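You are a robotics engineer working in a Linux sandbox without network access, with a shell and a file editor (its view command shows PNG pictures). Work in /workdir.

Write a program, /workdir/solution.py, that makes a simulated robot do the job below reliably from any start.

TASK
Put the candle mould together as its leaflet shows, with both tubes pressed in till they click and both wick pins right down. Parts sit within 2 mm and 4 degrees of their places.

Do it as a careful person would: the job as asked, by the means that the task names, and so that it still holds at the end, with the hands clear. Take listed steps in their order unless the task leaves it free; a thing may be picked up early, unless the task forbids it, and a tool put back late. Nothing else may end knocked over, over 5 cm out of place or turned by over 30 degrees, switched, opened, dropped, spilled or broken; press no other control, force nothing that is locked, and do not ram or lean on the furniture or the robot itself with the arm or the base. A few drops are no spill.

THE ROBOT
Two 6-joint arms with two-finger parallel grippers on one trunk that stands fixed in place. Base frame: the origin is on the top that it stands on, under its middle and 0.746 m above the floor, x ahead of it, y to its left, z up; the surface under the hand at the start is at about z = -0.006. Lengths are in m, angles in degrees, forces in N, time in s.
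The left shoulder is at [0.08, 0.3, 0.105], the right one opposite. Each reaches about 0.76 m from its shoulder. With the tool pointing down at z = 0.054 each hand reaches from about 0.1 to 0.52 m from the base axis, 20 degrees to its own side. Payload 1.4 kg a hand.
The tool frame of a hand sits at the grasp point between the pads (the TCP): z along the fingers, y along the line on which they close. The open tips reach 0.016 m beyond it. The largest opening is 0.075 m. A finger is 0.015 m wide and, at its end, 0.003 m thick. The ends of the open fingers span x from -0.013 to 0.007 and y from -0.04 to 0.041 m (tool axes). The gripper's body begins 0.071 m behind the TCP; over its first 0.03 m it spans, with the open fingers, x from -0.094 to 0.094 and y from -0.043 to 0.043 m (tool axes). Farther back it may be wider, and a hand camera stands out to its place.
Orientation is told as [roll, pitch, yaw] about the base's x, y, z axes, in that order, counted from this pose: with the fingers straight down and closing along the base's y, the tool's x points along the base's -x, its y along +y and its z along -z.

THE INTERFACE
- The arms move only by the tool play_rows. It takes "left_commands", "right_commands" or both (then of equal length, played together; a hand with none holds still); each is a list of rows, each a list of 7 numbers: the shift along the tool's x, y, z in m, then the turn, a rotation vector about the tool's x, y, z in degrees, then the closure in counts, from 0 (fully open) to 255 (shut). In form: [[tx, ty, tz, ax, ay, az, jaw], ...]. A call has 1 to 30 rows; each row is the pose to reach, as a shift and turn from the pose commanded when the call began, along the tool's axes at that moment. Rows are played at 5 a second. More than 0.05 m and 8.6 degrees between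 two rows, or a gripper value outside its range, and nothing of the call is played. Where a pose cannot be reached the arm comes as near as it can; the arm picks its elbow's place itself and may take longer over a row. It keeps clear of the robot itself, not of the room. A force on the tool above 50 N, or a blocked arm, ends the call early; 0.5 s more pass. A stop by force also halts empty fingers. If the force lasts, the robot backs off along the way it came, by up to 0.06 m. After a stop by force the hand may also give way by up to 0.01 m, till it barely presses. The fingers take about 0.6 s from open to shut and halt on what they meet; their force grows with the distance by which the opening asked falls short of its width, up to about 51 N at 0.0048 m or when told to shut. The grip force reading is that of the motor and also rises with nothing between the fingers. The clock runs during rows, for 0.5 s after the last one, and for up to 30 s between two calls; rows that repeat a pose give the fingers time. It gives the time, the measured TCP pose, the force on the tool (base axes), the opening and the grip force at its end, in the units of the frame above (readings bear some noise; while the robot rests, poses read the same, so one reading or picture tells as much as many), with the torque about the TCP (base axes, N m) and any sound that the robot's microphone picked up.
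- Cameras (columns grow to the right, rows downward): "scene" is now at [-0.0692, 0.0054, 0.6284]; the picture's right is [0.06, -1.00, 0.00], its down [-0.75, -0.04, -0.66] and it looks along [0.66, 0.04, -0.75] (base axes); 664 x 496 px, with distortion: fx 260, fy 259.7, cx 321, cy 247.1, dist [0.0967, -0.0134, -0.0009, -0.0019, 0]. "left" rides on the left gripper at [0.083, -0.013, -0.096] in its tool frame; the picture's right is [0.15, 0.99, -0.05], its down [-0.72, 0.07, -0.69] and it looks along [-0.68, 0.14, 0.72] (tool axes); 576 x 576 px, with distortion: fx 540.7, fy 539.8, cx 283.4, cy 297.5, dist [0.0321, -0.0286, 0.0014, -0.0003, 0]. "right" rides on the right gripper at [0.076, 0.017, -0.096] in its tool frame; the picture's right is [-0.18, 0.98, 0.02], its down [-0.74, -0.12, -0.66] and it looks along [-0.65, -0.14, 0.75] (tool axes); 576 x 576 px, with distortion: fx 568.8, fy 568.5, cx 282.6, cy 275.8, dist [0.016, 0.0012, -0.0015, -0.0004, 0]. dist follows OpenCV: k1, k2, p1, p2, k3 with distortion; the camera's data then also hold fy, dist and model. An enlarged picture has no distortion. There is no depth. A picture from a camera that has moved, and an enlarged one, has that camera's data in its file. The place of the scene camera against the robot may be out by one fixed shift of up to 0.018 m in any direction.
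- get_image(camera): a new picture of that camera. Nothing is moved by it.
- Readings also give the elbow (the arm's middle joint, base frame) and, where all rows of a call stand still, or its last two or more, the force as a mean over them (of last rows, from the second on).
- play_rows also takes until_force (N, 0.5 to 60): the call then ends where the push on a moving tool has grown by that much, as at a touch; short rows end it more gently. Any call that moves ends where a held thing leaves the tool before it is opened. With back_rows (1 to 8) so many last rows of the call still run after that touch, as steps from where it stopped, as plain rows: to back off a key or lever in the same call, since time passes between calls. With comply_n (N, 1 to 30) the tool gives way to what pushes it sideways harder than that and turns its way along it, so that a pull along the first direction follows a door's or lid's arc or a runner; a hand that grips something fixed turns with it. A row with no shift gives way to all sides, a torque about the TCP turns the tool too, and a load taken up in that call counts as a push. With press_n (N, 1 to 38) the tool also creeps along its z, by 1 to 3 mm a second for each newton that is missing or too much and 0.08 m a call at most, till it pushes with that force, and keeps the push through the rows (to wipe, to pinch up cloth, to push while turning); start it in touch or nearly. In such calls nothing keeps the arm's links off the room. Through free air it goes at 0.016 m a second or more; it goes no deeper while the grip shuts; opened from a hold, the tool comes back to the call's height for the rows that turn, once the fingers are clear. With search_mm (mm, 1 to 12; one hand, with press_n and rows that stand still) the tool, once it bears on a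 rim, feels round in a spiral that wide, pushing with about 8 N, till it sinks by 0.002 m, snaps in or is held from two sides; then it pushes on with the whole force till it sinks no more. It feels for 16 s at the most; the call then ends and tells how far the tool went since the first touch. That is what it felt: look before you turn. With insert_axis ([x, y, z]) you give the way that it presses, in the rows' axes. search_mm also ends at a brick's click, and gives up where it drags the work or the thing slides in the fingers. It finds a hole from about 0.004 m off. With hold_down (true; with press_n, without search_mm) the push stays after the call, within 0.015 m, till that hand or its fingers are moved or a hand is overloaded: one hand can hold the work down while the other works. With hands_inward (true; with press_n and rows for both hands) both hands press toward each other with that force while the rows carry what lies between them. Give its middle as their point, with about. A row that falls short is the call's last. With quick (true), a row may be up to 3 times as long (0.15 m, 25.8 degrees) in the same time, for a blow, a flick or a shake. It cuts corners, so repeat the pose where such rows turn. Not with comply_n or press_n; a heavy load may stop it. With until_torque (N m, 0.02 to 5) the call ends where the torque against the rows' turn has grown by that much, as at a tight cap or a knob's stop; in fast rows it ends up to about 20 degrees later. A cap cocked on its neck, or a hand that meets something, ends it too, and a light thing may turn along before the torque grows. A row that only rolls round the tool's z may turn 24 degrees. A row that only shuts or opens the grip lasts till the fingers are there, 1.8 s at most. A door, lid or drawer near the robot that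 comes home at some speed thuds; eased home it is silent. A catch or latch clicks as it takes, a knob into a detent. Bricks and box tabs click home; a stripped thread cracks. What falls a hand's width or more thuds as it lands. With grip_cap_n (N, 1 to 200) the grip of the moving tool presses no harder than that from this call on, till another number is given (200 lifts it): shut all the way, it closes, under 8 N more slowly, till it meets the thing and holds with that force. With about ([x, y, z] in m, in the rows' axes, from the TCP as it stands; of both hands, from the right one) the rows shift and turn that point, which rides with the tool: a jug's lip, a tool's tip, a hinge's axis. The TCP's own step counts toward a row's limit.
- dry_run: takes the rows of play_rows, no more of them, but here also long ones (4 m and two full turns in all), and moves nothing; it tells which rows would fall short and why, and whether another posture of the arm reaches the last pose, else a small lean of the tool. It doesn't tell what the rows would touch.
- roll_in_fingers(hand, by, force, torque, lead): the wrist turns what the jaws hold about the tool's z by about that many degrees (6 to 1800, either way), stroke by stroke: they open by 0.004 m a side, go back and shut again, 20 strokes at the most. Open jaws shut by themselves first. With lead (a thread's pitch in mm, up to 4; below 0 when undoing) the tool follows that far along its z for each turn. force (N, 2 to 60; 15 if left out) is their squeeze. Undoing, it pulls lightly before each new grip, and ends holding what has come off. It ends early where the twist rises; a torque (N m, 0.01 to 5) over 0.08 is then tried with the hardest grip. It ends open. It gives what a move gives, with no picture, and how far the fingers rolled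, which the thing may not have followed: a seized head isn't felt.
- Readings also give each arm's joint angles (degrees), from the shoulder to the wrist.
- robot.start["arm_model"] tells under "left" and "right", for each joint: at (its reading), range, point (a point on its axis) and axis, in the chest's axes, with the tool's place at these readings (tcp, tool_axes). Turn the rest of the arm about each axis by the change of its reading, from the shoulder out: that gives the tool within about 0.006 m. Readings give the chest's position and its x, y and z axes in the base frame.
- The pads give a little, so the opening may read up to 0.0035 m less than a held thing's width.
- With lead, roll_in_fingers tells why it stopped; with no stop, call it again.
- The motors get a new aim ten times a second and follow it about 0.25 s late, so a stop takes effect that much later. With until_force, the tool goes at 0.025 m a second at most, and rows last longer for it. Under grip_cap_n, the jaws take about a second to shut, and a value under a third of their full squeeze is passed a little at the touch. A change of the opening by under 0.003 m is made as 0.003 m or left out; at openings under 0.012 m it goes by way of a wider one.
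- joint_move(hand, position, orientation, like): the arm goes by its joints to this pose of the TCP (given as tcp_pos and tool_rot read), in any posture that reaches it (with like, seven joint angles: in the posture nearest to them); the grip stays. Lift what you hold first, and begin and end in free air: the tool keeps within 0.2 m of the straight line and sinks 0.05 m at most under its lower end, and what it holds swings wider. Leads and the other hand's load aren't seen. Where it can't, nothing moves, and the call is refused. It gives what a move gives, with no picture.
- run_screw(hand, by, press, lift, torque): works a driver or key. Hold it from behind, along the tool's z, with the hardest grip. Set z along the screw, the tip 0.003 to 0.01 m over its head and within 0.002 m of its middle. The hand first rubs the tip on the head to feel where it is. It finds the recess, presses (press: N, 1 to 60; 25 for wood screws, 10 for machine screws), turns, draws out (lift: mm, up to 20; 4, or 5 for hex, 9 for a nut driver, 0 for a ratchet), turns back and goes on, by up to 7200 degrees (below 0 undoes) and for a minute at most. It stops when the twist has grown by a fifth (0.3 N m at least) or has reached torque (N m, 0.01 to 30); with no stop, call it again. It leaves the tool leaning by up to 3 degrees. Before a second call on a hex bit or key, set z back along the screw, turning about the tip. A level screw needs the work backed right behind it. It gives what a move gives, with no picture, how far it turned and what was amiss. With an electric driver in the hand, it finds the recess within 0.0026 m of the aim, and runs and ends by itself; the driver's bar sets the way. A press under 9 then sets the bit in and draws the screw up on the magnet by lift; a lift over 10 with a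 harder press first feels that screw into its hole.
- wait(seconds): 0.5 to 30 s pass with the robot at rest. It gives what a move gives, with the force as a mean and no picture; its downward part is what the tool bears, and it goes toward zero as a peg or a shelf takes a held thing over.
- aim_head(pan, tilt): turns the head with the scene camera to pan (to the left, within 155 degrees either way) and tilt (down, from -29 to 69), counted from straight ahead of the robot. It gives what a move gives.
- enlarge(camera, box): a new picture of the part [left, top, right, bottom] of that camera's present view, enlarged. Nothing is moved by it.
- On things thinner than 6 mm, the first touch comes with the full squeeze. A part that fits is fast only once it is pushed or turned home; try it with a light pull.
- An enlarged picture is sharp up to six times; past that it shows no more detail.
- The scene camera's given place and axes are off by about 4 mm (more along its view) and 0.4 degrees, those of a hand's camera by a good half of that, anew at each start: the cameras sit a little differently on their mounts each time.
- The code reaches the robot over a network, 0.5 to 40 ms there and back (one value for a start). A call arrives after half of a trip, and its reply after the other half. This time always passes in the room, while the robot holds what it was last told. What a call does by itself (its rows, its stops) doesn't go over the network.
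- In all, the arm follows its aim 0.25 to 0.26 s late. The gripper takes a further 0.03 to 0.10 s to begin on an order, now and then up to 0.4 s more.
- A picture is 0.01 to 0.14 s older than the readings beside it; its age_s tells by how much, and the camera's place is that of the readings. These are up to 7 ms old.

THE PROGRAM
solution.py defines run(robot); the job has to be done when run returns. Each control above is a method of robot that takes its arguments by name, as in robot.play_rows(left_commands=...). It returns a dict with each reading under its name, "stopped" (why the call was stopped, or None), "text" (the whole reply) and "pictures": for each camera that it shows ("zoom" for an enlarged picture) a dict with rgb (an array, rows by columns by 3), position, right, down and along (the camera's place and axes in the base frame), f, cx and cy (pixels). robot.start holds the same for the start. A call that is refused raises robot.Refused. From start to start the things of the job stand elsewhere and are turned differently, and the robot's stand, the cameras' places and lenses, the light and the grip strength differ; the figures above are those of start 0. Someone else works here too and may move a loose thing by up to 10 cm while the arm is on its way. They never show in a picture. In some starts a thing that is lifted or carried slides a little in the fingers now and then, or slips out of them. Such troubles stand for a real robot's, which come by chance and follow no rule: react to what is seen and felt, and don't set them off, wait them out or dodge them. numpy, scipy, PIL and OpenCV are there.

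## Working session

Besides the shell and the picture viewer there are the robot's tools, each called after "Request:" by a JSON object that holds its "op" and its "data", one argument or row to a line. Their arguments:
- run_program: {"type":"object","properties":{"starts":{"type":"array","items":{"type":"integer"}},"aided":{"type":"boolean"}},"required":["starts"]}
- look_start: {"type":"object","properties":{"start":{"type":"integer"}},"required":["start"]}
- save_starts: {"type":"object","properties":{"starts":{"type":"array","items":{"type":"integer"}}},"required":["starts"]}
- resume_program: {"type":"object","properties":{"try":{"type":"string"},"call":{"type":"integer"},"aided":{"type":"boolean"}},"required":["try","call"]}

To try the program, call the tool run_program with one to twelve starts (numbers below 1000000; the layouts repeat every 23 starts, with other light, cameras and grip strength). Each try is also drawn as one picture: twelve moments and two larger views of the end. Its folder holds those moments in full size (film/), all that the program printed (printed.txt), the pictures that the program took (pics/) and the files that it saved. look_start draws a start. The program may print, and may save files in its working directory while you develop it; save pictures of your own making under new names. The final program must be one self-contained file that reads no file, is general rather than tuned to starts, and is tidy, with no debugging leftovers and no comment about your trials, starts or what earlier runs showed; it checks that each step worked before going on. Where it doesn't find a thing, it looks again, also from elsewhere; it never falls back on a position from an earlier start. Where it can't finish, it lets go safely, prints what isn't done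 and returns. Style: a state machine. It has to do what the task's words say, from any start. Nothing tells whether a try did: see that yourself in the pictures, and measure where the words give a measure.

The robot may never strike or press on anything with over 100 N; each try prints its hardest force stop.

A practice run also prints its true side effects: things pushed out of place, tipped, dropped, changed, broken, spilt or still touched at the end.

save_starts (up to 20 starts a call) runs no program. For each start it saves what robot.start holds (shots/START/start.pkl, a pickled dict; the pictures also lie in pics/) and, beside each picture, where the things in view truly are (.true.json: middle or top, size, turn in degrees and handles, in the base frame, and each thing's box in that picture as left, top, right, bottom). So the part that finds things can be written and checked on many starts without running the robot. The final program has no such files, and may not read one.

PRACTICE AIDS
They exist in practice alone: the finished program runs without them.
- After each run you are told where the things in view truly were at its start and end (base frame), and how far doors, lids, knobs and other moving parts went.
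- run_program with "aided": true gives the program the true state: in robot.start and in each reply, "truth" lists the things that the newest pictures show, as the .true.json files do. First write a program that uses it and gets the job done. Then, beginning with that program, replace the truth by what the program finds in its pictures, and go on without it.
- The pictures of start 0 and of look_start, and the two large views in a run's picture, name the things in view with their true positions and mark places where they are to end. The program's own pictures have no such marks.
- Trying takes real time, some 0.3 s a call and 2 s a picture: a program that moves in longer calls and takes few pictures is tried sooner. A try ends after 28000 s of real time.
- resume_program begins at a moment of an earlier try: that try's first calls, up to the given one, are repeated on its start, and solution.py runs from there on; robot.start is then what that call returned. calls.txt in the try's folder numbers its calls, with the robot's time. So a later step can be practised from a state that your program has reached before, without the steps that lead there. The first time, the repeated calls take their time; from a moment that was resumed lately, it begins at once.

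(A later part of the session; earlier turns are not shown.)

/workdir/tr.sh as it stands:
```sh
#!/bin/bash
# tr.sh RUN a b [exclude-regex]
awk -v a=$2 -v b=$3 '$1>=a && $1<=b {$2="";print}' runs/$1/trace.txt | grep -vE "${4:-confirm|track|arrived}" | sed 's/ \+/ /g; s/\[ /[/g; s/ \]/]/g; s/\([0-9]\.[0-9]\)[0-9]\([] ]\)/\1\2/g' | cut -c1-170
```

```bash
cd /workdir && cat src/b2_models.py; ls runs/022_start14 runs/022_start14/film; sed -n 462,480p runs/022_start14/calls.txt | cut -c1-300
```

```text
# Nominal measures of the kit. All parts share one size factor, which is measured.
PITCH = 34.0                      # from the middle of foot, pan and bridge to each hole
FOOT_TOP, SOCKET_TOP = 14.0, 26.0
TUBE_TOP, COLLAR_TOP = 81.0, 74.0
PAN_TOP, NOTCH = 21.7, 14.5
BRIDGE_TOP, BRIDGE_UNDERSIDE = 17.9, 6.0
PIN_TOP, KNOB = 120.0, 99.9


def foot_shape():
    s = Shape((-75, -40, 0), (75, 40, SOCKET_TOP), (0, 25, 14), ((175, 245), (0.12, 1), (0, 1)))
    s.box((-74.9, -39.8, 0), (74.9, 39.8, FOOT_TOP + 0.1), 4.0)
    for x in (-PITCH, PITCH):
        s.rod(x, 22.6, FOOT_TOP, 25.0)
        s.hollows += [rod_solid(x, 18.2, FOOT_TOP, 40), rod_solid(x, 19.2, 24, 40)]
        for z, radius in ((FOOT_TOP + 0.1, 22.6), (25, 22.6), (24, 18.2), (FOOT_TOP + 0.1, 18.2)):
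            s.circle(x, z, radius)
    return s


def tube_shape():
    s = Shape((-21, -21, 0), (21, 21, TUBE_TOP), (0, 0, 80), ((-90, 270), (0, 0.35), (0, 1)))
    s.rod(0, 18, 0, 77, spacing=2)
    s.rod(0, 20.85, 71, COLLAR_TOP)
    s.solids.append(rod_solid(0, 16.9, 0, TUBE_TOP))
    s.hollows.append(rod_solid(0, 15.7, TUBE_TOP - 3, 99))
    for z, radius in ((0, 18), (71, 20.85), (COLLAR_TOP, 20.85), (COLLAR_TOP, 18),
                      (TUBE_TOP, 16.9), (TUBE_TOP, 15.7)):
        s.circle(0, z, radius)
    return s


def pan_shape():
    s = Shape((-64, -28, 0), (64, 28, PAN_TOP), (0, 0, 4), ((-5, 40), (0.4, 1), (0.2, 1)))
    s.solids.append(box_solid(s.low, s.high))
    s.hollows += [box_solid((-61, -25, 4), (61, 25, 40)),
                  box_solid((-70, -8.5, NOTCH), (70, 8.5, 40)),
                  box_solid((-70, -10.4, 19.9), (70, 10.4, 40))]
    for a in (-1, 1):
        s.hollows.append(rod_solid(a * PITCH, 18.4, -9, 9))
        for x, y, z in ((64, 28, 0), (61, 25, 4)):
            s.circle(a * PITCH, z, 18.4)
            for level in (z, PAN_TOP):
                s.line((-x, a * y, level), (x, a * y, level))
            end = ((0, z), (y, z), (y, PAN_TOP), (10.4, PAN_TOP), (8.5, 19.9), (8.5, NOTCH),
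                   (0, NOTCH))
            for b in (-1, 1):
                s.path(*[(a * x, b * across, up) for across, up in end])
    return s


def bridge_shape():
    s = Shape((-76, -8, 0), (76, 8, BRIDGE_TOP), (0, 0, 16), ((10, 55), (0.2, 0.7), (0.45, 1)))
    s.solids.append(box_solid(s.low, s.high))
    s.hollows += [box_solid((-64.5, -20, -9), (64.5, 20, BRIDGE_UNDERSIDE)),
                  box_solid((-66.3, -20, -9), (66.3, 20, 3))]
    side = ((0, BRIDGE_TOP), (76, BRIDGE_TOP), (76, 0), (66.3, 0), (64.5, 3),
            (64.5, BRIDGE_UNDERSIDE), (0, BRIDGE_UNDERSIDE))
    for a in (-1, 1):
        for z in (BRIDGE_UNDERSIDE, BRIDGE_TOP):
            s.circle(a * PITCH, z, 2.45, n=20)
        for z in (0, BRIDGE_TOP):
            s.line((a * 76, -8, z), (a * 76, 8, z), spacing=1.5)
        for b in (-1, 1):
            s.path(*[(a * x, b * 8, z) for x, z in side])
    return s


def pin_shape():
    s = Shape((-7.3, -7.3, 0), (7.3, 7.3, PIN_TOP), (0, 0, 112), ((-25, 22), (0.52, 1), (0, 1)))
    s.rod(0, 1.8, 4.5, KNOB, spacing=1.5)
    for z in range(4):
        s.rod(0, 0.4 * z + 0.4, z, z + 1)
    s.rod(0, 7.3, KNOB, PIN_TOP, 2.3, spacing=1)
    for z in (KNOB + 2.3, PIN_TOP - 2.3):
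        s.circle(0, z, 5.0, 2.3)
    return s


def block_shape():
    s = Shape((-50, -28, 0), (50, 28, 40), (0, 0, 40), ((5, 45), (0.35, 1), (0, 1)))
    s.box((-49.8, -27.8, 0), (49.8, 27.8, 6.2), 1.0)
    s.box((-45, -20, 6.2), (45, 20, 39.8))
    return s


def block_of(low, high, rounding=0.0):
    s = Shape(low, high)
    s.box(low, high, rounding)
    return s


def leaflet_shape(width):
    """A leaflet's stand, from the middle of its front edge."""
    s = Shape((0, -width / 2, 0), (180, width / 2, 290))
    gable = ((0, 0), (95, 290), (180, 0))
    s.solids.append(hull_solid([(x, y, z) for x, z in gable for y in (-width / 2, width / 2)]))
    for y in (-width / 2, width / 2):
        s.path(*[(x, y, z) for x, z in gable])
    return s


def fingers_shape(opening):
    """The outline of the fingers as the hand's own camera sees it, in the tool's axes."""
    s = Shape((-92, -43, -80), (4, 43, -71))
    s.solids.append(box_solid(s.low, s.high))
    back = ((2.7, 14.8), (4.85, 2.5), (7.6, -12.5), (13.95, -27.5), (20.2, -42.5), (23.8, -52.5))
    for y in (-opening / 2, opening / 2):
        s.line((-6.8, y, 14.8), (-42, y, -32.5), spacing=1.5)
        s.line((-6.8, y, 14.8), (5.7, y, 14.8), spacing=1)
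        s.line((5.7, y, 14.8), (5.7, y + np.sign(y) * 2.7, 14.8), spacing=0.5)
        s.path(*[(5.7, y + np.sign(y) * thickness, z) for thickness, z in back])
    return s


def hand_shape(opening, camera):
    """Fingers, gripper body and camera, in the tool's axes."""
    s = Shape((-96, -66, -195), (110, 66, 16))
    sections = ((15.5, -7.5, 3), (-12, -33, 8), (-36, -56, 18), (-54, -94, 25), (-71, -94, 25))
    for side in (-1, 1):
        rings = np.array([[(x, side * (opening / 2 + y), z) for x in (6.5, far) for y in (0, thick)]
                          for z, far, thick in sections])
        s.solids += [hull_solid(rings[:2]), hull_solid(rings[1:])]
        for corner in range(4):
            s.path(*rings[:, corner])
    s.box((-94, -43, -95), (6, 43, -68))
    s.rod(-44, 30, -195, -95)
    s.box(camera - 19, camera + 19, 14)
    return s


SHAPES = {"foot": foot_shape(), "tube": tube_shape(), "pan": pan_shape(),
          "bridge": bridge_shape(), "block": block_shape(), "pin": pin_shape()}

runs/022_start14:
calls.txt
film
film.png
log.pkl
pics
printed.txt
solution.py
states.pkl
texts.txt
trace.txt

runs/022_start14/film:
00_0s.png
01_30s.png
02_57s.png
03_114s.png
04_151s.png
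05_196s.png
06_256s.png
07_320s.png
08_402s.png
09_573s.png
10_723s.png
11_889s.png
462 746.5 s enlarge
463 746.9 s enlarge
464 749.5 s play_rows
465 749.5 s enlarge
466 750.1 s enlarge
467 750.5 s enlarge
468 753.4 s play_rows
469 753.4 s enlarge
470 754.0 s enlarge
471 754.4 s enlarge
472 757.4 s play_rows
473 759.1 s play_rows
474 759.2 s get_image
475 766.0 s play_rows
476 767.3 s play_rows
477 773.9 s play_rows
478 774.9 s play_rows
479 774.9 s enlarge
480 775.5 s enlarge
```

```bash
cd /workdir && cat src/d_arm.py
```

```text
# --------------------------------------------------------------------------
# The robot
# --------------------------------------------------------------------------

class Setback(Exception):
    """A step did not go as planned; the job takes stock and tries again."""


class Link:
    """Calls the robot and keeps its newest readings."""

    def __init__(self, robot):
        self.robot, self.start = robot, robot.start
        self.reading = robot.start
        self.clicks = 0

    def call(self, control, **arguments):
        try:
            reply = getattr(self.robot, control)(**arguments)
        except self.robot.Refused as refusal:
            raise Setback(f"{control} was refused: {refusal}") from refusal
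        if "left_tcp_pos" in reply:
            self.reading = reply
            self.clicks += any(sound in str(reply.get("heard")) for sound in ("click", "snap"))
        return reply

    def view(self, camera, carrier, mount, points=None, margin=0.0):
        """A new picture; enlarged to show these points and a margin (mm) round them."""
        if points is None:
            return View(self.call("get_image", camera=camera)["pictures"][camera], carrier, mount)
        lens = self.start["pictures"][camera]
        extent = np.array(lens["rgb"].shape[1::-1])
        p = apply(inverse(carrier.T @ mount), points)
        depth = np.maximum(p[:, 2:], 20)
        slopes = p[:, :2] / depth
        r2 = np.minimum((slopes ** 2).sum(1, keepdims=True), 2)
        k1, k2 = lens.get("dist", (0, 0))[:2]
        pixels = slopes * (1 + k1 * r2 + k2 * r2 ** 2) * lens["f"] + (lens["cx"], lens["cy"])
        span = np.ptp(pixels, axis=0) + 2 * margin * lens["f"] / depth.mean()
        half = extent / 2 * np.clip((span / extent).max(), 1 / 6, 1)
        middle = np.clip((pixels.min(0) + pixels.max(0)) / 2, half, extent - half)
        box = np.rint([*(middle - half), *(middle + half)]).astype(int).tolist()
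        return View(self.call("enlarge", camera=camera, box=box)["pictures"]["zoom"], carrier, mount)


class Arm:
    """One arm. Its poses are true poses in the room: the joint readings are corrected by
    offsets, and the base by a shift, which are learnt from the hand camera's pictures."""

    JOINTS = [0, 1, 3, 4, 5, 6]
    STIFFNESS = np.array([80, 80, 80, 10, 10, 10])          # N m per radian
    TRAIL = np.array([0.15, 0.5, 0.28, 0.22, 0.22, 0.3])    # by friction, behind the command
    SLIP = np.array([0.12, 0.2, 0.2, 0.2, 0.2, 0.2])        # the least step of a joint
    WIDEST = 75.0

    def __init__(self, link, side):
        self.link, self.side = link, side
        model = {key: np.array(value, float) for key, value in link.start["arm_model"][side].items()}
        chest = pose(np.transpose(link.start["chest axes"]),
                     np.multiply(link.start["chest position"], 1000))
        self.home, self.limits = model["at"][self.JOINTS], model["range"][self.JOINTS]
        self.pivots = apply(chest, model["point"][self.JOINTS] * 1000)
        self.axes = unit(model["axis"][self.JOINTS] @ chest[:3, :3].T)
        tool_axes = Rotation.from_matrix(model["tool_axes"].T).as_matrix()
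        self.home_tool = chest @ pose(tool_axes, model["tcp"] * 1000)
        self.mount = inverse(self.read_pose()) @ camera_pose(link.start["pictures"][side])
        self.offsets, self.shift = np.zeros(6), np.zeros(3)
        self.command, self.jaw, self.held = self.read_pose(), 0, None

    def find_mount(self, picture):
        """Corrects the camera's place on the hand by where it sees the fingers."""
        camera = Body("camera", self.mount)
        fingers = Body("fingers", np.eye(4), fingers_shape(self.opening()))
        fit = Fit([(View(picture, camera, np.eye(4)), fingers)], {camera: (2.5, 0.25)})
        if fit.acquire(7, zoom=0.04, count=3) > 0.5:
            self.mount = camera.T

    # Readings

    def read(self, name):
        return np.array(self.link.reading[f"{self.side}_{name}"], float)

    def read_pose(self):
        R = Rotation.from_euler("xyz", self.read("tool_rot"), degrees=True).as_matrix()
        return pose(R @ FINGERS_DOWN, self.read("tcp_pos") * 1000)

    def opening(self):
        return float(self.read("width")) * 1000

    def joints(self):
        return self.solve(self.read_pose(), self.read("joint angles")[self.JOINTS])[0]

    def lead(self):
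        """How far each joint's command is ahead of it."""
        q = self.joints()
        return self.solve(self.command, q)[0] - q

    # Kinematics

    def links(self, q):
        """How each link has moved from its place at the start."""
        moves = [np.eye(4)]
        for axis, pivot, angle in zip(self.axes, self.pivots, q - self.home):
            R = turn(axis * angle)
            moves.append(moves[-1] @ pose(R, pivot - R @ pivot))
        return np.array(moves[1:])

    def forward(self, q):
        """The tool's pose as it would be read, and its shift and turn per degree of each joint."""
        links = self.links(q)
        T = links[-1] @ self.home_tool
        axes = np.einsum("nij,nj->ni", links[:, :3, :3], self.axes)
        pivots = np.einsum("nij,nj->ni", links[:, :3, :3], self.pivots) + links[:, :3, 3]
        return T, np.hstack([np.radians(np.cross(axes, T[:3, 3] - pivots)), axes]).T

    def solve(self, goal, q):
        for _ in range(15):
            T, J = self.forward(q)
            error = np.concatenate([goal[:3, 3] - T[:3, 3], turn_of(goal @ inverse(T))])
            if length(error) < 0.01:
                return q, True
            step = np.linalg.solve(J.T @ J + 1e-4 * np.eye(6), J.T @ error)
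            q = q + step * min(1, 30 / np.abs(step).max())
        return q, False

    def tool(self, q=None):
        q = self.joints() if q is None else q
        return shifted(self.forward(q + self.offsets)[0], self.shift)

    def leverage(self, q, point):
        """The shift and turn, per degree of each joint, of a point that rides with the tool."""
        J = self.forward(q + self.offsets)[1]
        J[:3] += np.radians(np.cross(J[3:].T, point - self.tool(q)[:3, 3])).T
        return J

    def outward(self, point):
        return unit(flat(point - self.pivots[0] - self.shift))

    def radius(self, T):
        return length(flat(T[:3, 3] - self.pivots[0] - self.shift))

    def posture(self, T):
        """The joint readings for a tool pose, and how far they stay from their limits."""
        q = self.home + (self.axes[0, 2] * bearing(self.outward(T[:3, 3])), 0, 20, 0, 0, 0)
        q, solved = self.solve(shifted(T, -self.shift), q)
        q = q - self.offsets
        room = np.minimum(q - self.limits[:, 0], self.limits[:, 1] - q).min()
        return q, room if solved else -90.0

    def leaning(self, T, about=None):
        """The posture for a tool pose, with the fingers leant outward as far as it needs."""
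        axis = np.cross(self.outward(T[:3, 3]), Z)
        lean = 0.0
        while lean < 50:
            q, room = self.posture(turned(T, axis * lean, about))
            if room > 1:
                return q
            lean += min(1.2 - 0.6 * room, 8)
        return None

    def reaching(self, T, about=None):
        q = self.leaning(T, about)
        if q is None:
            raise Setback(f"a pose is out of the {self.side} arm's reach")
        return q

    def hand(self, T, opening=None):
        opening = round(self.opening() if opening is None else opening)
        return Body(f"{self.side} hand", T, cached_hand(opening, tuple(self.mount[:3, 3].round())))

    def bodies(self, q=None, opening=None):
        """Hand, wrist and forearm."""
        q = self.joints() if q is None else q
        links = [shifted(T, self.shift) for T in self.links(q + self.offsets)]
        forearm = turn(swing(X, self.pivots[3] - self.pivots[2]))
        return [self.hand(links[5] @ self.home_tool, opening),
                Body("wrist", links[3] @ pose(p=self.pivots[4]), WRIST),
                Body("forearm", links[2] @ pose(forearm, self.pivots[2]), FOREARM)]

    def pedestal(self):
        return Body("pedestal", pose(p=flat(self.pivots[0] + self.shift)), PEDESTAL)

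    def parked(self):
        aside = 40 * np.sign(self.pivots[0, 1])
        place = flat(self.pivots[0]) + self.shift + heading(aside) * 240 + Z * 270
        return self.posture(pose(aimed(aside, 30), place))[0]

    def viewpoints(self, target, distances):
        """Tool poses in which the camera has a point in view, clear of the fingers."""
        lens = self.mount @ pose(turn(swing(Z, (0, -0.2, 1))))
        for azimuth, dip, distance, roll in itertools.product(
                range(0, 360, 15), (10, 23, 36, 49), distances, range(-50, 51, 25)):
            R = turn(Z * azimuth) @ turn(Y * dip) @ LOOKING_AHEAD @ turn(Z * roll)
            T = pose(R, target - R[:, 2] * distance) @ inverse(lens)
            if T[2, 3] > 100 and 190 < self.radius(T) < 540 and self.radius(T @ lens) > 115:
                yield T

    def view(self, points=None, margin=0.0):
        return self.link.view(self.side, self.hand(self.tool()), self.mount, points, margin)

    # Motion

    def play(self, poses):
        """Commands these poses of the tool, one in each row."""
        steps = [inverse(self.command) @ T for T in poses]
        rows = [[*map(float, T[:3, 3] / 1000), *map(float, turn_of(T)), self.jaw] for T in steps]
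        before = self.tool()
        reply = self.link.call("play_rows", **{f"{self.side}_commands": rows})
        stopped = reply["stopped"] or "out of reach" * ("out of reach" in reply["text"])
        self.command = self.read_pose() if stopped else poses[-1]
        if self.held:
            self.held.T = self.tool() @ inverse(before) @ self.held.T
        if stopped:
            raise Setback(f"the {self.side} arm was stopped: {stopped}")

    def shift_aim(self, aim, rows):
        """Changes the joints' commands evenly to these."""
        aims = np.linspace(self.joints() + self.lead(), aim, rows + 1)[1:]
        self.play([self.forward(q)[0] for q in aims])

    def follow(self, postures, stride):
        """Goes through these postures in rows of at most stride mm."""
        track = [self.joints()]
        for goal in postures:
            start = track[-1]
            poses = [self.forward(start + s * (goal - start))[0] for s in np.linspace(0, 1, 9)]
            shift, angle = 8 * np.max([apart(a, b) for a, b in zip(poses, poses[1:])], axis=0)
            n = int(1.3 * max(shift / stride, angle / min(6, stride / 2))) + 1
            shares = np.arange(1, n + 1) / n
            shares -= 0.3 * np.sin(2 * np.pi * shares) / (2 * np.pi)
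            track += [start + s * (goal - start) for s in shares]
        track[-1:] = [track[-2] + s * (track[-1] - track[-2]) for s in (0.6, 0.88, 1)]
        aims = track[1:] + self.TRAIL * np.tanh(np.diff(track, axis=0) / 0.015)
        for i in range(0, len(aims), 30):
            self.play([self.forward(q)[0] for q in aims[i:i + 30]])

    def glide(self, *goals, stride=8.0):
        """Moves the tool along straight lines."""
        poses = [self.tool()]
        for goal in goals:
            shift, angle = apart(poses[-1], goal)
            n = int(1.4 * max(shift, 3 * angle) / stride) + 1
            poses += [blend(poses[-1], goal, (i + 1) / n) for i in range(n)]
        self.follow([self.reaching(T) for T in poses[1:]], stride)

    def nudge(self, goal, point, weights):
        """Takes the tool a little nearer to a pose, by just those joints whose slip will do more
        good than harm. The weights are for the shift of a point (in the tool's axes) and for
        the turn. Tells whether there was anything to gain."""
        q, T = self.joints(), self.tool()
        error = weights * np.append(apply(goal - T, point), turn_of(goal @ inverse(T)))
        A = weights[:, None] * self.leverage(q, apply(T, point))

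        def outcome(used):
            step = used * np.linalg.lstsq(A * used, error, rcond=1e-3)[0]
            step = np.sign(step) * np.maximum(np.abs(step), self.SLIP)
            return np.hypot(length(A @ step - error), length(A * used * 0.5 * self.SLIP)), step

        step = min(map(outcome, itertools.product((0, 1), repeat=6)), key=lambda o: o[0])[1]
        trace("      nudge", error / weights, step, self.lead())
        if step.any():
            way, lead = np.sign(step), self.lead()
            needed = np.abs(step) + self.TRAIL
            wanted = way * np.clip(way * lead + self.SLIP / 2, needed, needed + 2 * self.TRAIL)
            self.shift_aim(q + np.where(way, wanted, lead / 2), 3)
        return step.any()

    def push(self, q, point, force):
        """Aims as far beyond a posture as makes the soft joints press on a point with a force."""
        torques = force @ np.degrees(self.leverage(q, point)[:3]) / 1000
        trail = self.TRAIL * np.tanh((q - self.joints()) / 0.5)
        self.shift_aim(q + trail + np.degrees(torques / self.STIFFNESS), 5)

    def ease_off(self):
        """Takes the strain out of the joints."""
        for _ in range(3):
            if (np.abs(self.lead()) > self.TRAIL).any():
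                self.shift_aim(self.joints(), 5)

    def open_to(self, opening):
        self.held = None
        self.jaw = int(np.clip(round(255 * (1 - opening / self.WIDEST)), 0, 255))
        self.play([self.command] * 3)


WRIST = block_of((-75, -40, -38), (56, 40, 110))
FOREARM = block_of((0, -35, -35), (240, 35, 45))
PEDESTAL = block_of((-55, -55, -50), (55, 55, 170), 50)
MAST = Body("mast", np.eye(4), block_of((-120, -60, 0), (30, 60, 680)))


@functools.lru_cache(maxsize=None)
def cached_hand(opening, camera):
    return hand_shape(opening, np.array(camera))


def aimed(azimuth, tilt, spin=0.0):
    """A tool orientation: fingers tilted from straight down toward an azimuth, then spun."""
    return turn(Z * azimuth) @ turn(-Y * tilt) @ FINGERS_DOWN @ turn(Z * spin)
```

```bash
cd /workdir && grep -n "MOUTH" src/f_plan.py | head -3; cat dev.py; cat src/dev_trace.py; python3 dev.py 022_start14 157 158 159; grep -n "calibrated" runs/022_start14/trace.txt | cut -c1-100
```

```text
27:MOUTH = {"tube": 12, "pan": 7, "bridge": 13, "pin": 100}
192:        mouth = MOUTH[part.kind] * part.size
226:        hover, options = MOUTH[part.kind] * part.size + 7, []
# offline helpers: load(run, tag) -> views, bodies, others ; python3 dev.py RUN tag [tag...] draws v/a.jpg
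import glob,json,sys,pickle,time,os
for f in['a_geom','b_shape','b2_models','c_vision','d_arm']+[os.path.basename(g)[:-3] for g in sorted(glob.glob('src/[efg]_*.py'))]+['dev_draw']: exec(compile(open(f'src/{f}.py').read(),f'src/{f}.py','exec'))
np.set_printoptions(precision=2,suppress=True,linewidth=200,legacy='1.25')
def trace(*a,**k): print(*a)
def folder(run): return sorted(glob.glob(f'runs/*{run}'))[-1]
def picture(run,n):
    f=sorted(glob.glob(folder(run)+'/pics/*.png'),key=lambda f:int(f.split('/')[-1].split('_')[0]))[n+2][:-3]+'json';p=json.load(open(f));p['rgb']=cv2.imread(f[:-4]+'png')[...,::-1];return p
def unpack(k,T,size,key):
    return Body(k,T,SHAPES.get(k) or(cached_hand(*key) if key else {'wrist':WRIST,'forearm':FOREARM}.get(k) or leaflet_shape(400)),size)
def states(run):
    f=open(folder(run)+'/states.pkl','rb');S={}
    try:
        while 1: s=pickle.load(f);S[s[0]]=s[1:]
    except EOFError: return S
def load(run,tag):
    V,B,O=states(run)[tag];B=[unpack(*b) for b in B]
    return [View(picture(run,n),unpack(*T),m) for n,T,m in V],B,B+[unpack(*b) for b in O]
if __name__=='__main__':
    ims=[]
    for t in sys.argv[2:]:
        V,B,O=load(sys.argv[1],int(t.rstrip('fp')));ims+=[draw(v,B[-1:] if t[-1]=='p' else B,O,text=t,crop=t[-1]!='f') for v in V]
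    sheet(ims,'v/a.jpg',min(3,len(ims)),520,460)


import pickle, time
np.set_printoptions(precision=2, suppress=True, linewidth=200, legacy='1.25')
_N=[0,time.time(),None]
def _fmt(a):
    if isinstance(a,(float,np.floating)): return '%.2f'%a
    if isinstance(a,(list,tuple)): return '['+' '.join(_fmt(x) for x in a)+']'
    return str(a)
def trace(*args,views=(),bodies=(),others=()):
    tag=''
    if views:
        _N[0]+=1; tag=' <%03d>'%_N[0]
        pickle.dump((_N[0],[(v.n,_pack(v.carrier),v.mount) for v in views],[_pack(b) for b in bodies],[_pack(b) for b in others if b not in bodies]),open('states.pkl','ab'))
        0 and sheet([draw(v,bodies,others) for v in views],'t%03d.jpg'%_N[0],min(3,len(views)),640,560)
    open('trace.txt','a').write('%4d %4.0f '%(_N[2].n if _N[2] else 0,time.time()-_N[1])+' '.join(_fmt(a) for a in args)+tag+'\n')
_call=Link.call
def _traced(self,control,**k):
    _N[2]=self; self.n=getattr(self,'n',0)+1
    r=_call(self,control,**k)
    if r.get('truth'): self.truth=r['truth']
    if control in('get_image','enlarge'): self.pics=getattr(self,'pics',0)+1
    if r.get('stopped') or r.get('heard'): trace('  !!',control,r.get('stopped'),'heard:',r.get('heard'))
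    open('texts.txt','a').write('#%d %s %s\n%s\n'%(self.n,control,{a:b for a,b in k.items() if 'commands' not in a},r['text']))
    if control not in('get_image','enlarge'): pickle.dump((self.n,control,k,{a:b for a,b in r.items() if a not in('pictures','text','truth')}),open('log.pkl','ab'))
    return r
Link.call=_traced

def _pack(b): return (b.kind,b.T,b.size,getattr(b.shape,'key',None))
_view=Link.view
def _numbered(self,*a,**k):
    v=_view(self,*a,**k); v.n=self.pics; return v
Link.view=_numbered
_hand=hand_shape
def hand_shape(o,c):
    s=_hand(o,c); s.key=(o,tuple(c)); return s
73:  52  107 calibrated 0.93 [[[-0.13 -0.17  0.46  1.2   0.41  0.1 ] [ 3.05  3.75 -1.34]] [[-0.23  0
```

```bash
cd /workdir && cat src/f_plan.py
```

```text
# --------------------------------------------------------------------------
# Planning: grips, viewpoints and ways that keep clear of things
# --------------------------------------------------------------------------

# height: of the pinch on the part; width: between the pads; wide, loose: the opening to take it
# and to let it go; tilts: of the fingers; offsets: along the part; shy: how far the tips hold
# back; rolls: of the whole grip about the part's long axis
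Hold = collections.namedtuple("Hold", "height width wide loose tilts offsets shy rolls",
                              defaults=((0,), 0, (0,)))
PINCH = np.array([1.0, 0.0, 10.0])        # in the tool's axes
TAKING = {"tube": Hold(65, 41.7, 66, 56, (0, 8, 16, 24)),
          "pan": Hold(9.5, 56, 75, 70, (0, 8, 16, 24, -8, -16), (0, -20, 20)),
          "bridge": Hold(9.5, 16, 36, 27, (0, 8, 16, 24, -8, -16), (0, -20, 20)),
          "pin": Hold(111, 14.6, 34, 28, (26, 32, 38, 44, 50))}
# For a part that has fallen over: to raise it, or else to shift it to where it can be raised.
RAISING = {"tube": Hold(52, 41.7, 62, 54, (48, 54)),
           "bridge": Hold(12, 16, 34, 21, (0, 16, -16), (0, -20, 20), 1.5, (90, -90, 180)),
           "pin": Hold(111, 14.6, 32, 28, (56, 64, 72), shy=2.5)}
SHIFTING = {"tube": Hold(35, 41.7, 56, 54, (90, -90, 72, -72, 108, -108), (0, -20, 20)),
            "pin": Hold(80, 3.6, 20, 20, (90, -90, 72, -72, 108, -108), (0, -25), shy=2.5)}
# For a part that sticks in its seat: the fingertips on a tube's collar, or shut on a pin's knob.
PUSHING = {"tube": Hold(82.5, 35.5, 50, 50, (0, 4, 8, 12)),
           "pin": Hold(130, 0, 0, 0, (0, 8, 16, 24))}
# How far over its seat a part first meets it.
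MOUTH = {"tube": 12, "pan": 7, "bridge": 13, "pin": 100}
ROUND = ("tube", "pin")
HEADROOM = 72.0                           # on the way, for whatever else lies on the table

# grip: the tool's pose on the part; goal: the part's pose where it is to be let go
Plan = collections.namedtuple("Plan", "cost arm part hold grip goal")


def likenesses(kind, T):
    """The poses that look the same as this one."""
    return [T @ pose(turn(Z * spin)) for spin in range(0, 360, 15 if kind in ROUND else 180)]


def grips(part, hold):
    """The tool's poses on a part that a hold allows, with how far each is from the best one."""
    for offset, tilt, roll in itertools.product(hold.offsets, hold.tilts, hold.rolls):
        pinch = Z * hold.height * part.size + offset * (Z if part.kind in ROUND else X)
        yield (abs(abs(tilt) - hold.tilts[0]) / 25 + abs(offset) / 15,
               pose(turn(X * roll) @ aimed(0, tilt), pinch) @ pose(p=-PINCH - Z * hold.shy))


def cheapest(options):
    return min(options, key=lambda option: option[0], default=(np.inf, None))


class Planner:
    def __init__(self, bench):
        self.bench = bench
        self.tried = []         # the tool poses that were chosen for the part in work

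    def other(self, arm):
        return next(other for other in self.bench.arms if other is not arm)

    def obstacles(self, *ignored):
        bench = self.bench
        bodies = [MAST, *(arm.pedestal() for arm in bench.arms), *bench.parts, *bench.leaflets]
        return [body for body in bodies if body not in ignored]

    @staticmethod
    def clearance(bodies, obstacles):
        return min((body.gap(obstacle) for body in bodies for obstacle in obstacles), default=99)

    def hidden(self, points, bodies, eye=None):
        """The share of the points that these bodies hide, from the head if no eye is given."""
        eye = self.bench.head.T[:3, 3] if eye is None else eye
        return float(np.any([body.hides(points, eye) for body in bodies], axis=0).mean())

    def tries(self, T, within):
        return sum(max(apart(T, other)) < within for other in self.tried)

    # Ways

    def ways(self, arm, start, goal):
        """Ways between two postures, the lowest and most direct first."""
        yield [goal]
        ends = [arm.tool(start), arm.tool(goal)]
        top = max(T[2, 3] for T in ends)
        for rise, draw in ((0, 0), (0, 60), (35, 0), (35, 60), (0, 120), (70, 0), (70, 60),
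                           (110, 0), (110, 80), (160, 40), (160, 120)):
            over = [shifted(T, Z * (min(top + rise, 290) - T[2, 3])) for T in ends]
            drawn = [shifted(T, -arm.outward(T[:3, 3]) * min(draw, arm.radius(T) - 190))
                     for T in over]
            way = [arm.leaning(T) for T in [over[0], *drawn[:2 * bool(draw)], over[1]]]
            if all(q is not None for q in way):
                yield way + [goal]
        for shoulder, elbow in ((5, 8), (5, 22), (18, 5), (15, 30)):
            bend = np.array([0, shoulder, elbow, 0, 0, 0])
            yield [(q - bend).clip(*arm.limits.T) for q in (start, goal)] + [goal]

    def travel(self, arm, goal, margin=24.0):
        """Takes an arm to a posture on a way that keeps its headroom over the table and a margin
        from all things; less of either only as far as the way's ends call for it."""
        start, held = arm.joints(), arm.held
        obstacles = self.obstacles(held) + self.other(arm).bodies()
        in_hand = inverse(arm.tool()) @ held.T if held else None
        headroom = HEADROOM if held else 2 * HEADROOM
        margins, slopes = np.transpose([(headroom, 0.7)] + [(margin, 0.15)] * len(obstacles))

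        def gaps(q):
            bodies = arm.bodies(q) + ([held.at(arm.tool(q) @ in_hand)] if held else [])
            return np.array([[body.height(), *map(body.gap, obstacles)] for body in bodies])

        ends = [(arm.tool(start), gaps(start)), (arm.tool(goal), np.maximum(gaps(goal), 4))]

        def lack(way, limit):
            worst = 0.0
            for a, b in zip([start] + way, way):
                shift, angle = apart(arm.tool(a), arm.tool(b))
                for q in np.linspace(a, b, int(max(shift, 2 * angle) / 15) + 2)[1:]:
                    near = [gap - 2 + slopes * apart(arm.tool(q), T)[0] for T, gap in ends]
                    wanted = np.min(near, axis=0).clip(max=margins)
                    worst = max(worst, ((wanted - gaps(q)) / np.maximum(wanted, 4)).max())
                    if worst >= limit:
                        return worst
            return worst

        best, least = None, 0.6
        for way in self.ways(arm, start, goal):
            lacking = lack(way, least)
            if lacking < least:
                best, least = way, lacking - 0.05
            if least < 0.05:
                break
        if best is None:
            raise Setback(f"the {arm.side} arm has no clear way")
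        trace("travel", arm.side, len(best), least, [e[1].min() for e in ends], goal)
        arm.follow(best, 22 if held else 35)
        trace("      arrived", arm.joints() - goal, arm.lead())

    def park(self, arm):
        if np.abs(arm.joints() - arm.parked()).max() > 8:
            self.travel(arm, arm.parked())

    # Viewpoints

    def tour(self, arm, count):
        """Postures as unlike each other as can be, from which a hand sees the kit."""
        middles = np.array([part.middle() for part in self.bench.parts])
        poses = [T for target in np.linspace(self.bench.foot.middle() + Z * 25, middles.mean(0), 3)
                 for T in arm.viewpoints(target, (270, 320, 380))]

        def shows_most(T):
            p = apply(inverse(T @ arm.mount), middles)
            return (np.abs(p[:, :2]).max(1) < 0.5 * p[:, 2]).mean() > 0.55

        poses = [T for T in poses if slant(T) > 138 and T[2, 3] > 135 and shows_most(T)]
        free = [q for q, room in map(arm.posture, poses)
                if room > 5 and self.clearance(arm.bodies(q), self.obstacles()) > 55]
        chosen = [arm.parked()]
        for _ in free[:count]:
            chosen.append(max(free, key=lambda q: min(length((q - c) * (2, 2, 2, 1, 1, 1))
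                                                      for c in chosen)))
        return sorted(chosen[1:], key=lambda q: q[5])

    def lookout(self, arm, points, busy):
        """A posture, if there is one, from which a hand sees these points from another side than
        the head does, and is out of the way of the busy bodies."""
        target, screens = points.mean(0), busy + self.obstacles()
        from_head = unit(flat(self.bench.head.T[:3, 3] - target))
        shown = np.vstack([points, self.bench.foot.balls()[0]])

        @functools.lru_cache(maxsize=None)
        def seeing(*eye):
            return (abs(unit(flat(eye - target)) @ from_head) + length(eye - target) / 300
                    + 3 * self.hidden(points, screens, eye))

        def viewing(T):
            return seeing(*(T @ arm.mount)[:3, 3].round()) - slant(T) / 150 + self.tries(T, 70)

        least, best = np.inf, None
        for T in sorted(arm.viewpoints(target, (220, 270, 330, 400)), key=viewing):
            if viewing(T) >= least:
                break
            q, room = arm.posture(T)
            bodies = arm.bodies(q)
            if (room > 5 and bodies[0].height() > HEADROOM + 25
                    and self.clearance(bodies, busy) > 38
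                    and self.clearance(bodies, self.obstacles()) > 28):
                cost = viewing(T) + 4 * self.hidden(shown, bodies)
                least, best = cheapest([(least, best), (cost, q)])
        return best

    def post(self, plan):
        """A lookout for the free hand on the place where a part meets its seat."""
        arm, part = plan.arm, plan.part
        mouth = MOUTH[part.kind] * part.size
        postures = [arm.leaning(shifted(plan.goal @ plan.grip, Z * rise))
                    for rise in (0, mouth + 20, 60)]
        busy = [body for q in postures if q is not None for body in arm.bodies(q, arm.WIDEST)]
        meeting = part.at(shifted(plan.goal, Z * mouth))
        points = np.vstack([body.balls()[0] for body in self.bench.foot.whole() + [meeting]])
        nearest = np.argsort(np.linalg.norm(points - meeting.T[:3, 3], axis=1))[:180:2]
        return self.lookout(self.other(arm), points[nearest], busy)

    # Grips

    def cost(self, arm, part, at, grip, rise, opening):
        """How awkward it is to hold a part at a pose and this far over it."""
        T = at @ grip
        if (T[:3, 0] @ arm.outward(T[:3, 3]) > 0.5 or T[2, 2] > 0
                or abs(T[2, 1]) > (0.3 if part.kind in ROUND else 0.94)):
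            return np.inf
        (low, room), (high, high_room) = arm.posture(T), arm.posture(shifted(T, Z * rise))
        room = min(room, high_room)
        if room < 1.5:
            return np.inf
        bodies = arm.bodies(low, opening)
        swept = bodies + arm.bodies(high, opening) + [arm.hand(shifted(T, Z * 45), opening)]
        gap = self.clearance(swept, self.obstacles(part))
        if gap < 1.5 or bodies[0].height() < 0:
            return np.inf
        wrist = (low - arm.home)[4:]
        over_boards = max(15 - self.clearance(bodies, self.bench.boards), 0)
        return (6 / min(room, 14) + 10 / min(gap, 25) + wrist @ wrist / 100 ** 2 + 4 * abs(T[2, 1])
                + (over_boards / 12) ** 2 + self.hidden(part.at(at).balls()[0], bodies))

    def seating(self, arm, part, grip, seat, sway=6):
        """The least awkward way to bring a part that is held so to its seat: cost and pose. It
        should be able to hover upright there, even if it sways so far between the pads."""
        hover, options = MOUTH[part.kind] * part.size + 7, []
        if part.kind == "tube" and slant(grip) < 145:
            return np.inf, None
        for T in likenesses(part.kind, seat):
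            cost = self.cost(arm, part, T, grip, min(hover, 50), TAKING[part.kind].loose)
            over = shifted(T @ grip, Z * hover)
            for angle in (-sway, 0, sway) if cost < np.inf else ():
                cost += np.clip(1 - arm.posture(turned(over, over[:3, 1] * angle))[1] / 3, 0, 5)
            options.append((cost, T))
        return cheapest(options)

    def free_places(self, part):
        """Free places on the table from which a part can be taken well: costs and poses."""
        options = []
        for spot, yaw in itertools.product(self.bench.spots, range(0, 360, 30)):
            T = pose(turn(Z * yaw), spot)
            if part.kind != "pin":
                options.append((0, T))
            if part.kind in LYING:
                T, hold = T @ scaled(LYING[part.kind][0], part.size), RAISING[part.kind]
                _, grip = cheapest(pair for pair in grips(part, hold) if (T @ pair[1])[2, 2] < -0.5)
                cost = min(self.cost(arm, part, T, grip, 10, hold.wide) for arm in self.bench.arms)
                options.append((20 + cost, T))
        obstacles = self.obstacles(part) + self.bench.boards
        gaps = [self.clearance([part.at(T)], obstacles) for _, T in options]
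        return [(cost + 30 / min(gap, 40), T) for (cost, T), gap in zip(options, gaps)
                if cost < np.inf and gap > 12]

    def resting(self, arm, part, grip, places):
        """The least awkward of these places for a part that is held so. Where the hand can't get
        low enough, the part is left tipped by a share of the way, and settles by itself."""
        best, shares = (np.inf, None), {"bridge": (0, 0.27), "pin": (0, 0.3, 0.6)}
        for tipped, (cost, T) in itertools.product(shares.get(part.kind, (0,)), places):
            cost += 20 * tipped
            if cost < best[0]:
                if part.kind in ROUND and lies(part.at(T)):
                    T = T @ pose(turn(Z * -bearing(grip[:3, 2])))
                T = turned(T, swing((T @ grip)[:3, 2], -Z) * tipped)
                T = shifted(T, -Z * part.at(T).height())
                opening = RAISING.get(part.kind, TAKING[part.kind]).loose
                best = cheapest([best, (cost + self.cost(arm, part, T, grip, 10, opening), T)])
        return best

    def plans(self, part, hold, placing):
        """For each arm, the best way to take a part and to place it as that function would.
        Ways that are like one that has been tried cost more."""
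        for arm in self.bench.arms:
            best = Plan(np.inf, arm, part, hold, None, None)
            for penalty, grip in grips(part, hold):
                cost, grip = cheapest(
                    (penalty + self.cost(arm, part, part.T, spun @ grip, 10, hold.wide)
                     + self.tries(part.T @ spun @ grip, 25) ** 2, spun @ grip)
                    for spun in likenesses(part.kind, np.eye(4)))
                if cost < best.cost:
                    extra, goal = placing(arm, part, grip)
                    best = cheapest([best, Plan(cost + extra, arm, part, hold, grip, goal)])
            if best.cost < np.inf:
                yield best

    def removals(self, part):
        """Plans to bring a part to a better place on the table."""
        placing = functools.partial(self.resting, places=self.free_places(part))
        for holds in (RAISING, SHIFTING) if lies(part) else (TAKING,):
            if part.kind in holds:
                yield from self.plans(part, holds[part.kind], placing)
```

View /workdir/v/a.jpg

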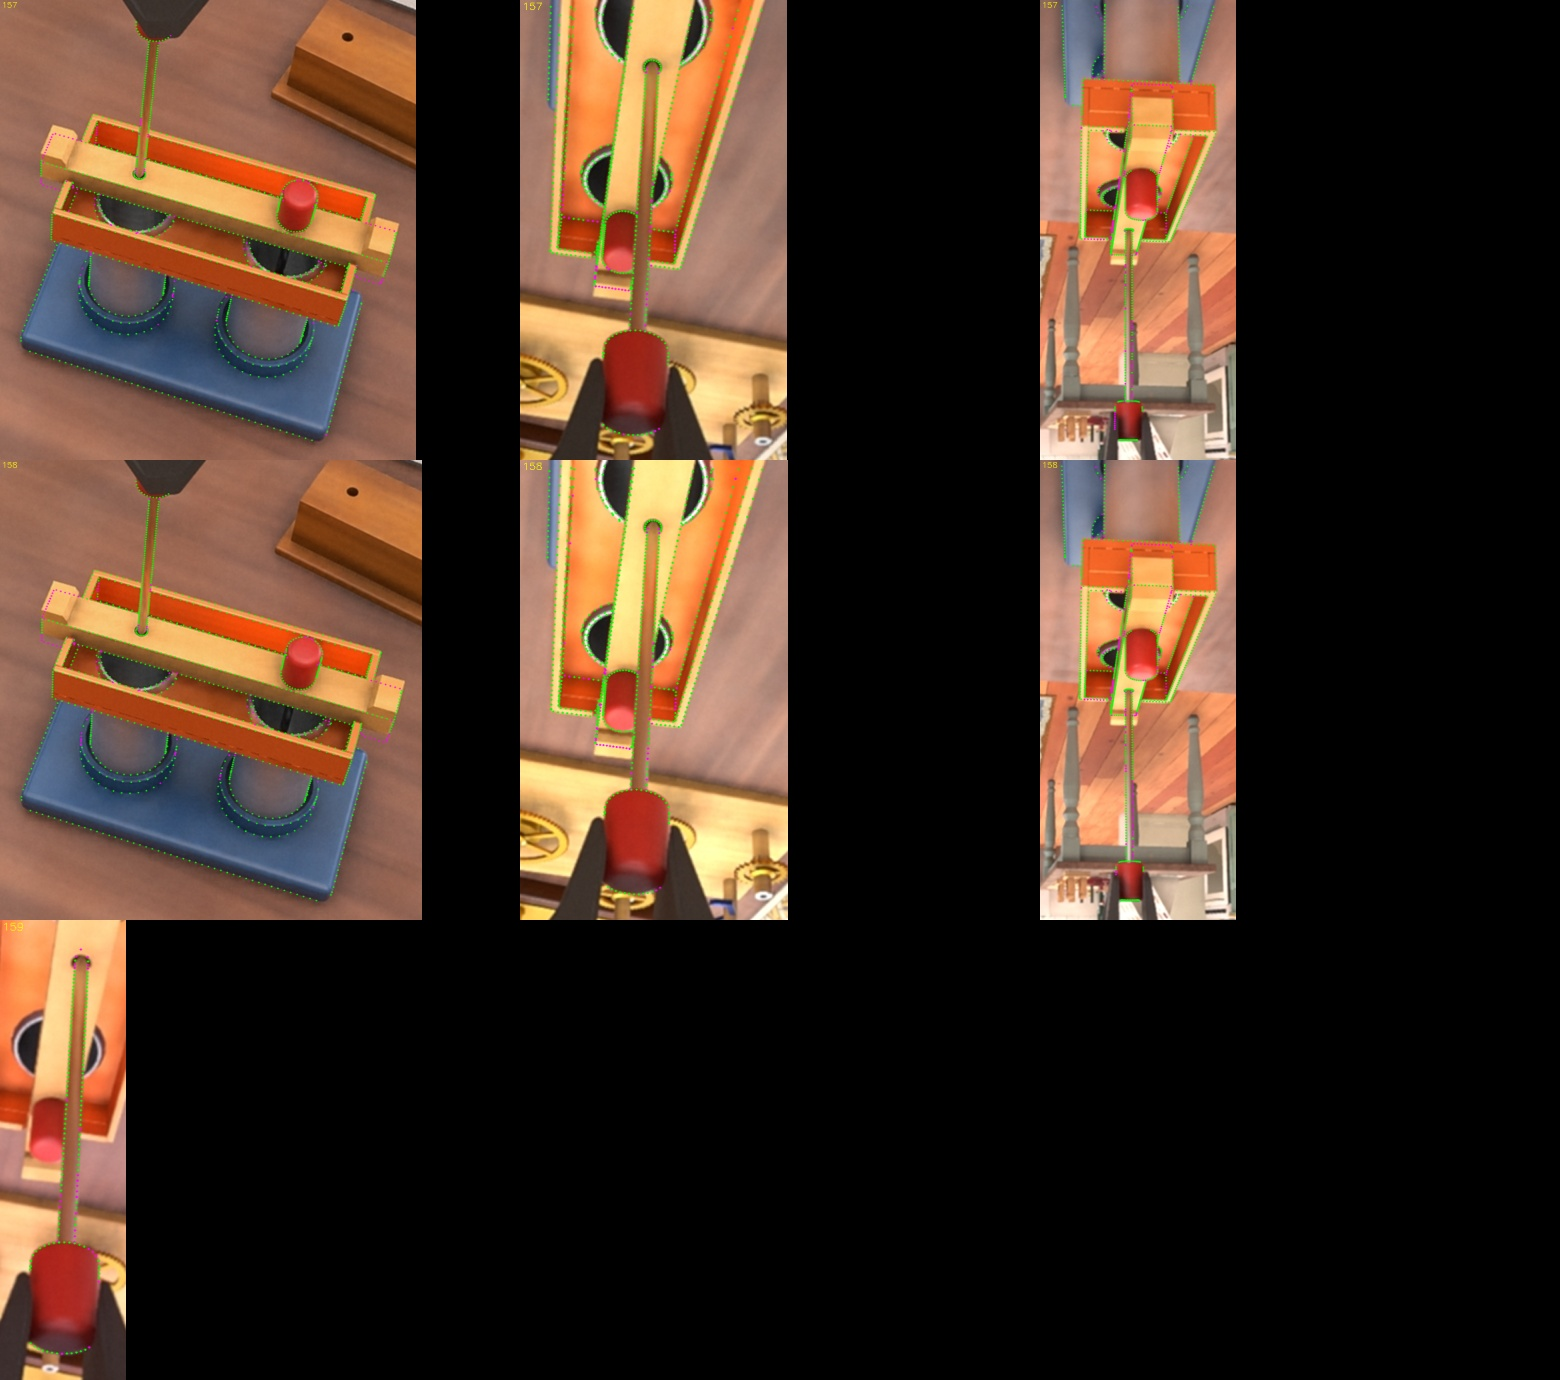

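```bash
cd /workdir && ./tr.sh 022_start14 236 300 "arrived|register|expect|nudge" | cut -c1-150 | head -90; for r in runs/019*; do awk '/== enter/{f=1;next} /==/{f=0} f&&/misfit pin/' $r/trace.txt | sed 's/ \+/ /g' | awk -v s=$(grep calibrated $r/trace.txt | awk '{print $4}') '{sub(/.*misfit pin \[[^]]*\] /,""); printf "%.1f  ", 100*s-$1}'; echo; done
```

```text
236 SETBACK DROP bridge [165.1 -127.5 143.2]
237 !! play_rows None heard: thud
237 SETBACK the held thing left the tool
237 == recover
246 == survey
246 travel left 1 -0.0 [41.9 103.2] [-39.8 -15.5 85.0 78.9 89.5 -0.1]
250 confirm foot 0.8 [261.7 34.0 0.1] 0.1 [0.8] [0.8 0.8 0.8 0.8] [237 100 98 504] <090>
251 confirm block 0.8 [412.4 -30.3 -0.0] 0.0 [0.8 0.8] [0.8] [240] <091>
252 confirm pin 0.7 [400.1 -51.0 6.1] 1.7 [0.7 0.8] [0.7] [157] <092>
253 confirm pin 0.8 [418. -7.9 6.6] 2.3 [0.8 0.8] [0.8] [156] <093>
255 confirm bridge 0.6 [168.9 -145.4 -0.] 0.0 [0.6 0.6] [0.6] [333] <094>
255 == choose
255 chosen bridge left 7.2 16.0 [0 0 96.5] [1.8 -0. 18.7]
255 == approach
256 travel left 3 -0.0 [102.7 18.9] [77.4 42.0 61.1 67.0 103.3 58.5]
258 == grasp
259 sight 0.8 0 [6.3 0.6] <095>
261 sight 0.7 0 [0.1 0.2] <096>
263 sight 0.7 0 [1.7 0.8] <097>
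263 off [2.0 0.7 5.4] [0.4 0.2 -0.1]
265 sight 0.7 0 [0.2 0.3] <098>
265 off [1.5 0.8 3.6] [0.6 0.3 -0.2]
267 sight 0.7 0 [1.1 0.2] <099>
267 off [0.8 0.9 4.3] [0.9 0.2 -0.1]
269 sight 0.7 0 [0.2 0.1] <100>
269 off [0.7 0.9 4.3] [0.7 0.3 -0.1]
271 sight 0.7 0 [0.1 0.0] <101>
271 off [0.7 0.9 4.3] [0.8 0.3 -0.1]
273 sight 0.7 0 [0.7 0.2] <102>
273 off [1.4 0.8 3.6] [0.6 0.4 -0.0]
275 gripped 14.3 14.8 51.8
275 == lift
277 sight 0.6 0 [4.4 3.3] <103>
278 glance pin 0.8 88
278 glance foot 0.4 8
278 glance block 0.3 14
278 glance pin 0.7 132
278 == carry
278 travel left 3 0.0 [20.6 18.7] [51.2 10.8 87.2 69.0 74.7 -41.7]
279 post [23.1 -18.9 126.4 49.1 37.6 -38.0]
279 travel right 3 -0.0 [122.7 48.1] [23.1 -18.9 126.4 49.1 37.6 -38.0]
281 == align
284 track bridge 0.5 [0.6 0.5 0.3] [280 226 155] <104>
284 misfit bridge [-1.4 -2.0] 27.3 [-0.3 3.2 -0.1] F [0.4 -1.1 -0.5]
290 track bridge 0.6 [0.6 0.6 0.4] [268 227 204] <105>
290 misfit bridge [1.0 1.] 15.0 [-0.0 0.0 0.0] F [0.2 0. -1.1]
296 track bridge 0.5 [0.6 0.6 0.4] [268 226 198] <106>
296 misfit bridge [0.5 -0.3] 17.0 [-0.1 0.3 0.1] F [0.4 1.6 -0.7]
296 == enter
300 track bridge 0.5 [0.6 0.6 0.4] [264 227 228] <107>
300 misfit bridge [0.6 -0.5] 5.6 [-0.1 -0.1 0.1] F [0.3 -0.9 -0.5]
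300 == lower
4.7  4.0  
4.0  3.8  
4.7  5.4  
4.7  5.0  
4.0  4.3  
4.0  3.7  
3.5  3.4  
4.2  4.0  
4.0  4.8  
3.2  3.2  
3.2  3.7  
3.1  3.6  
```

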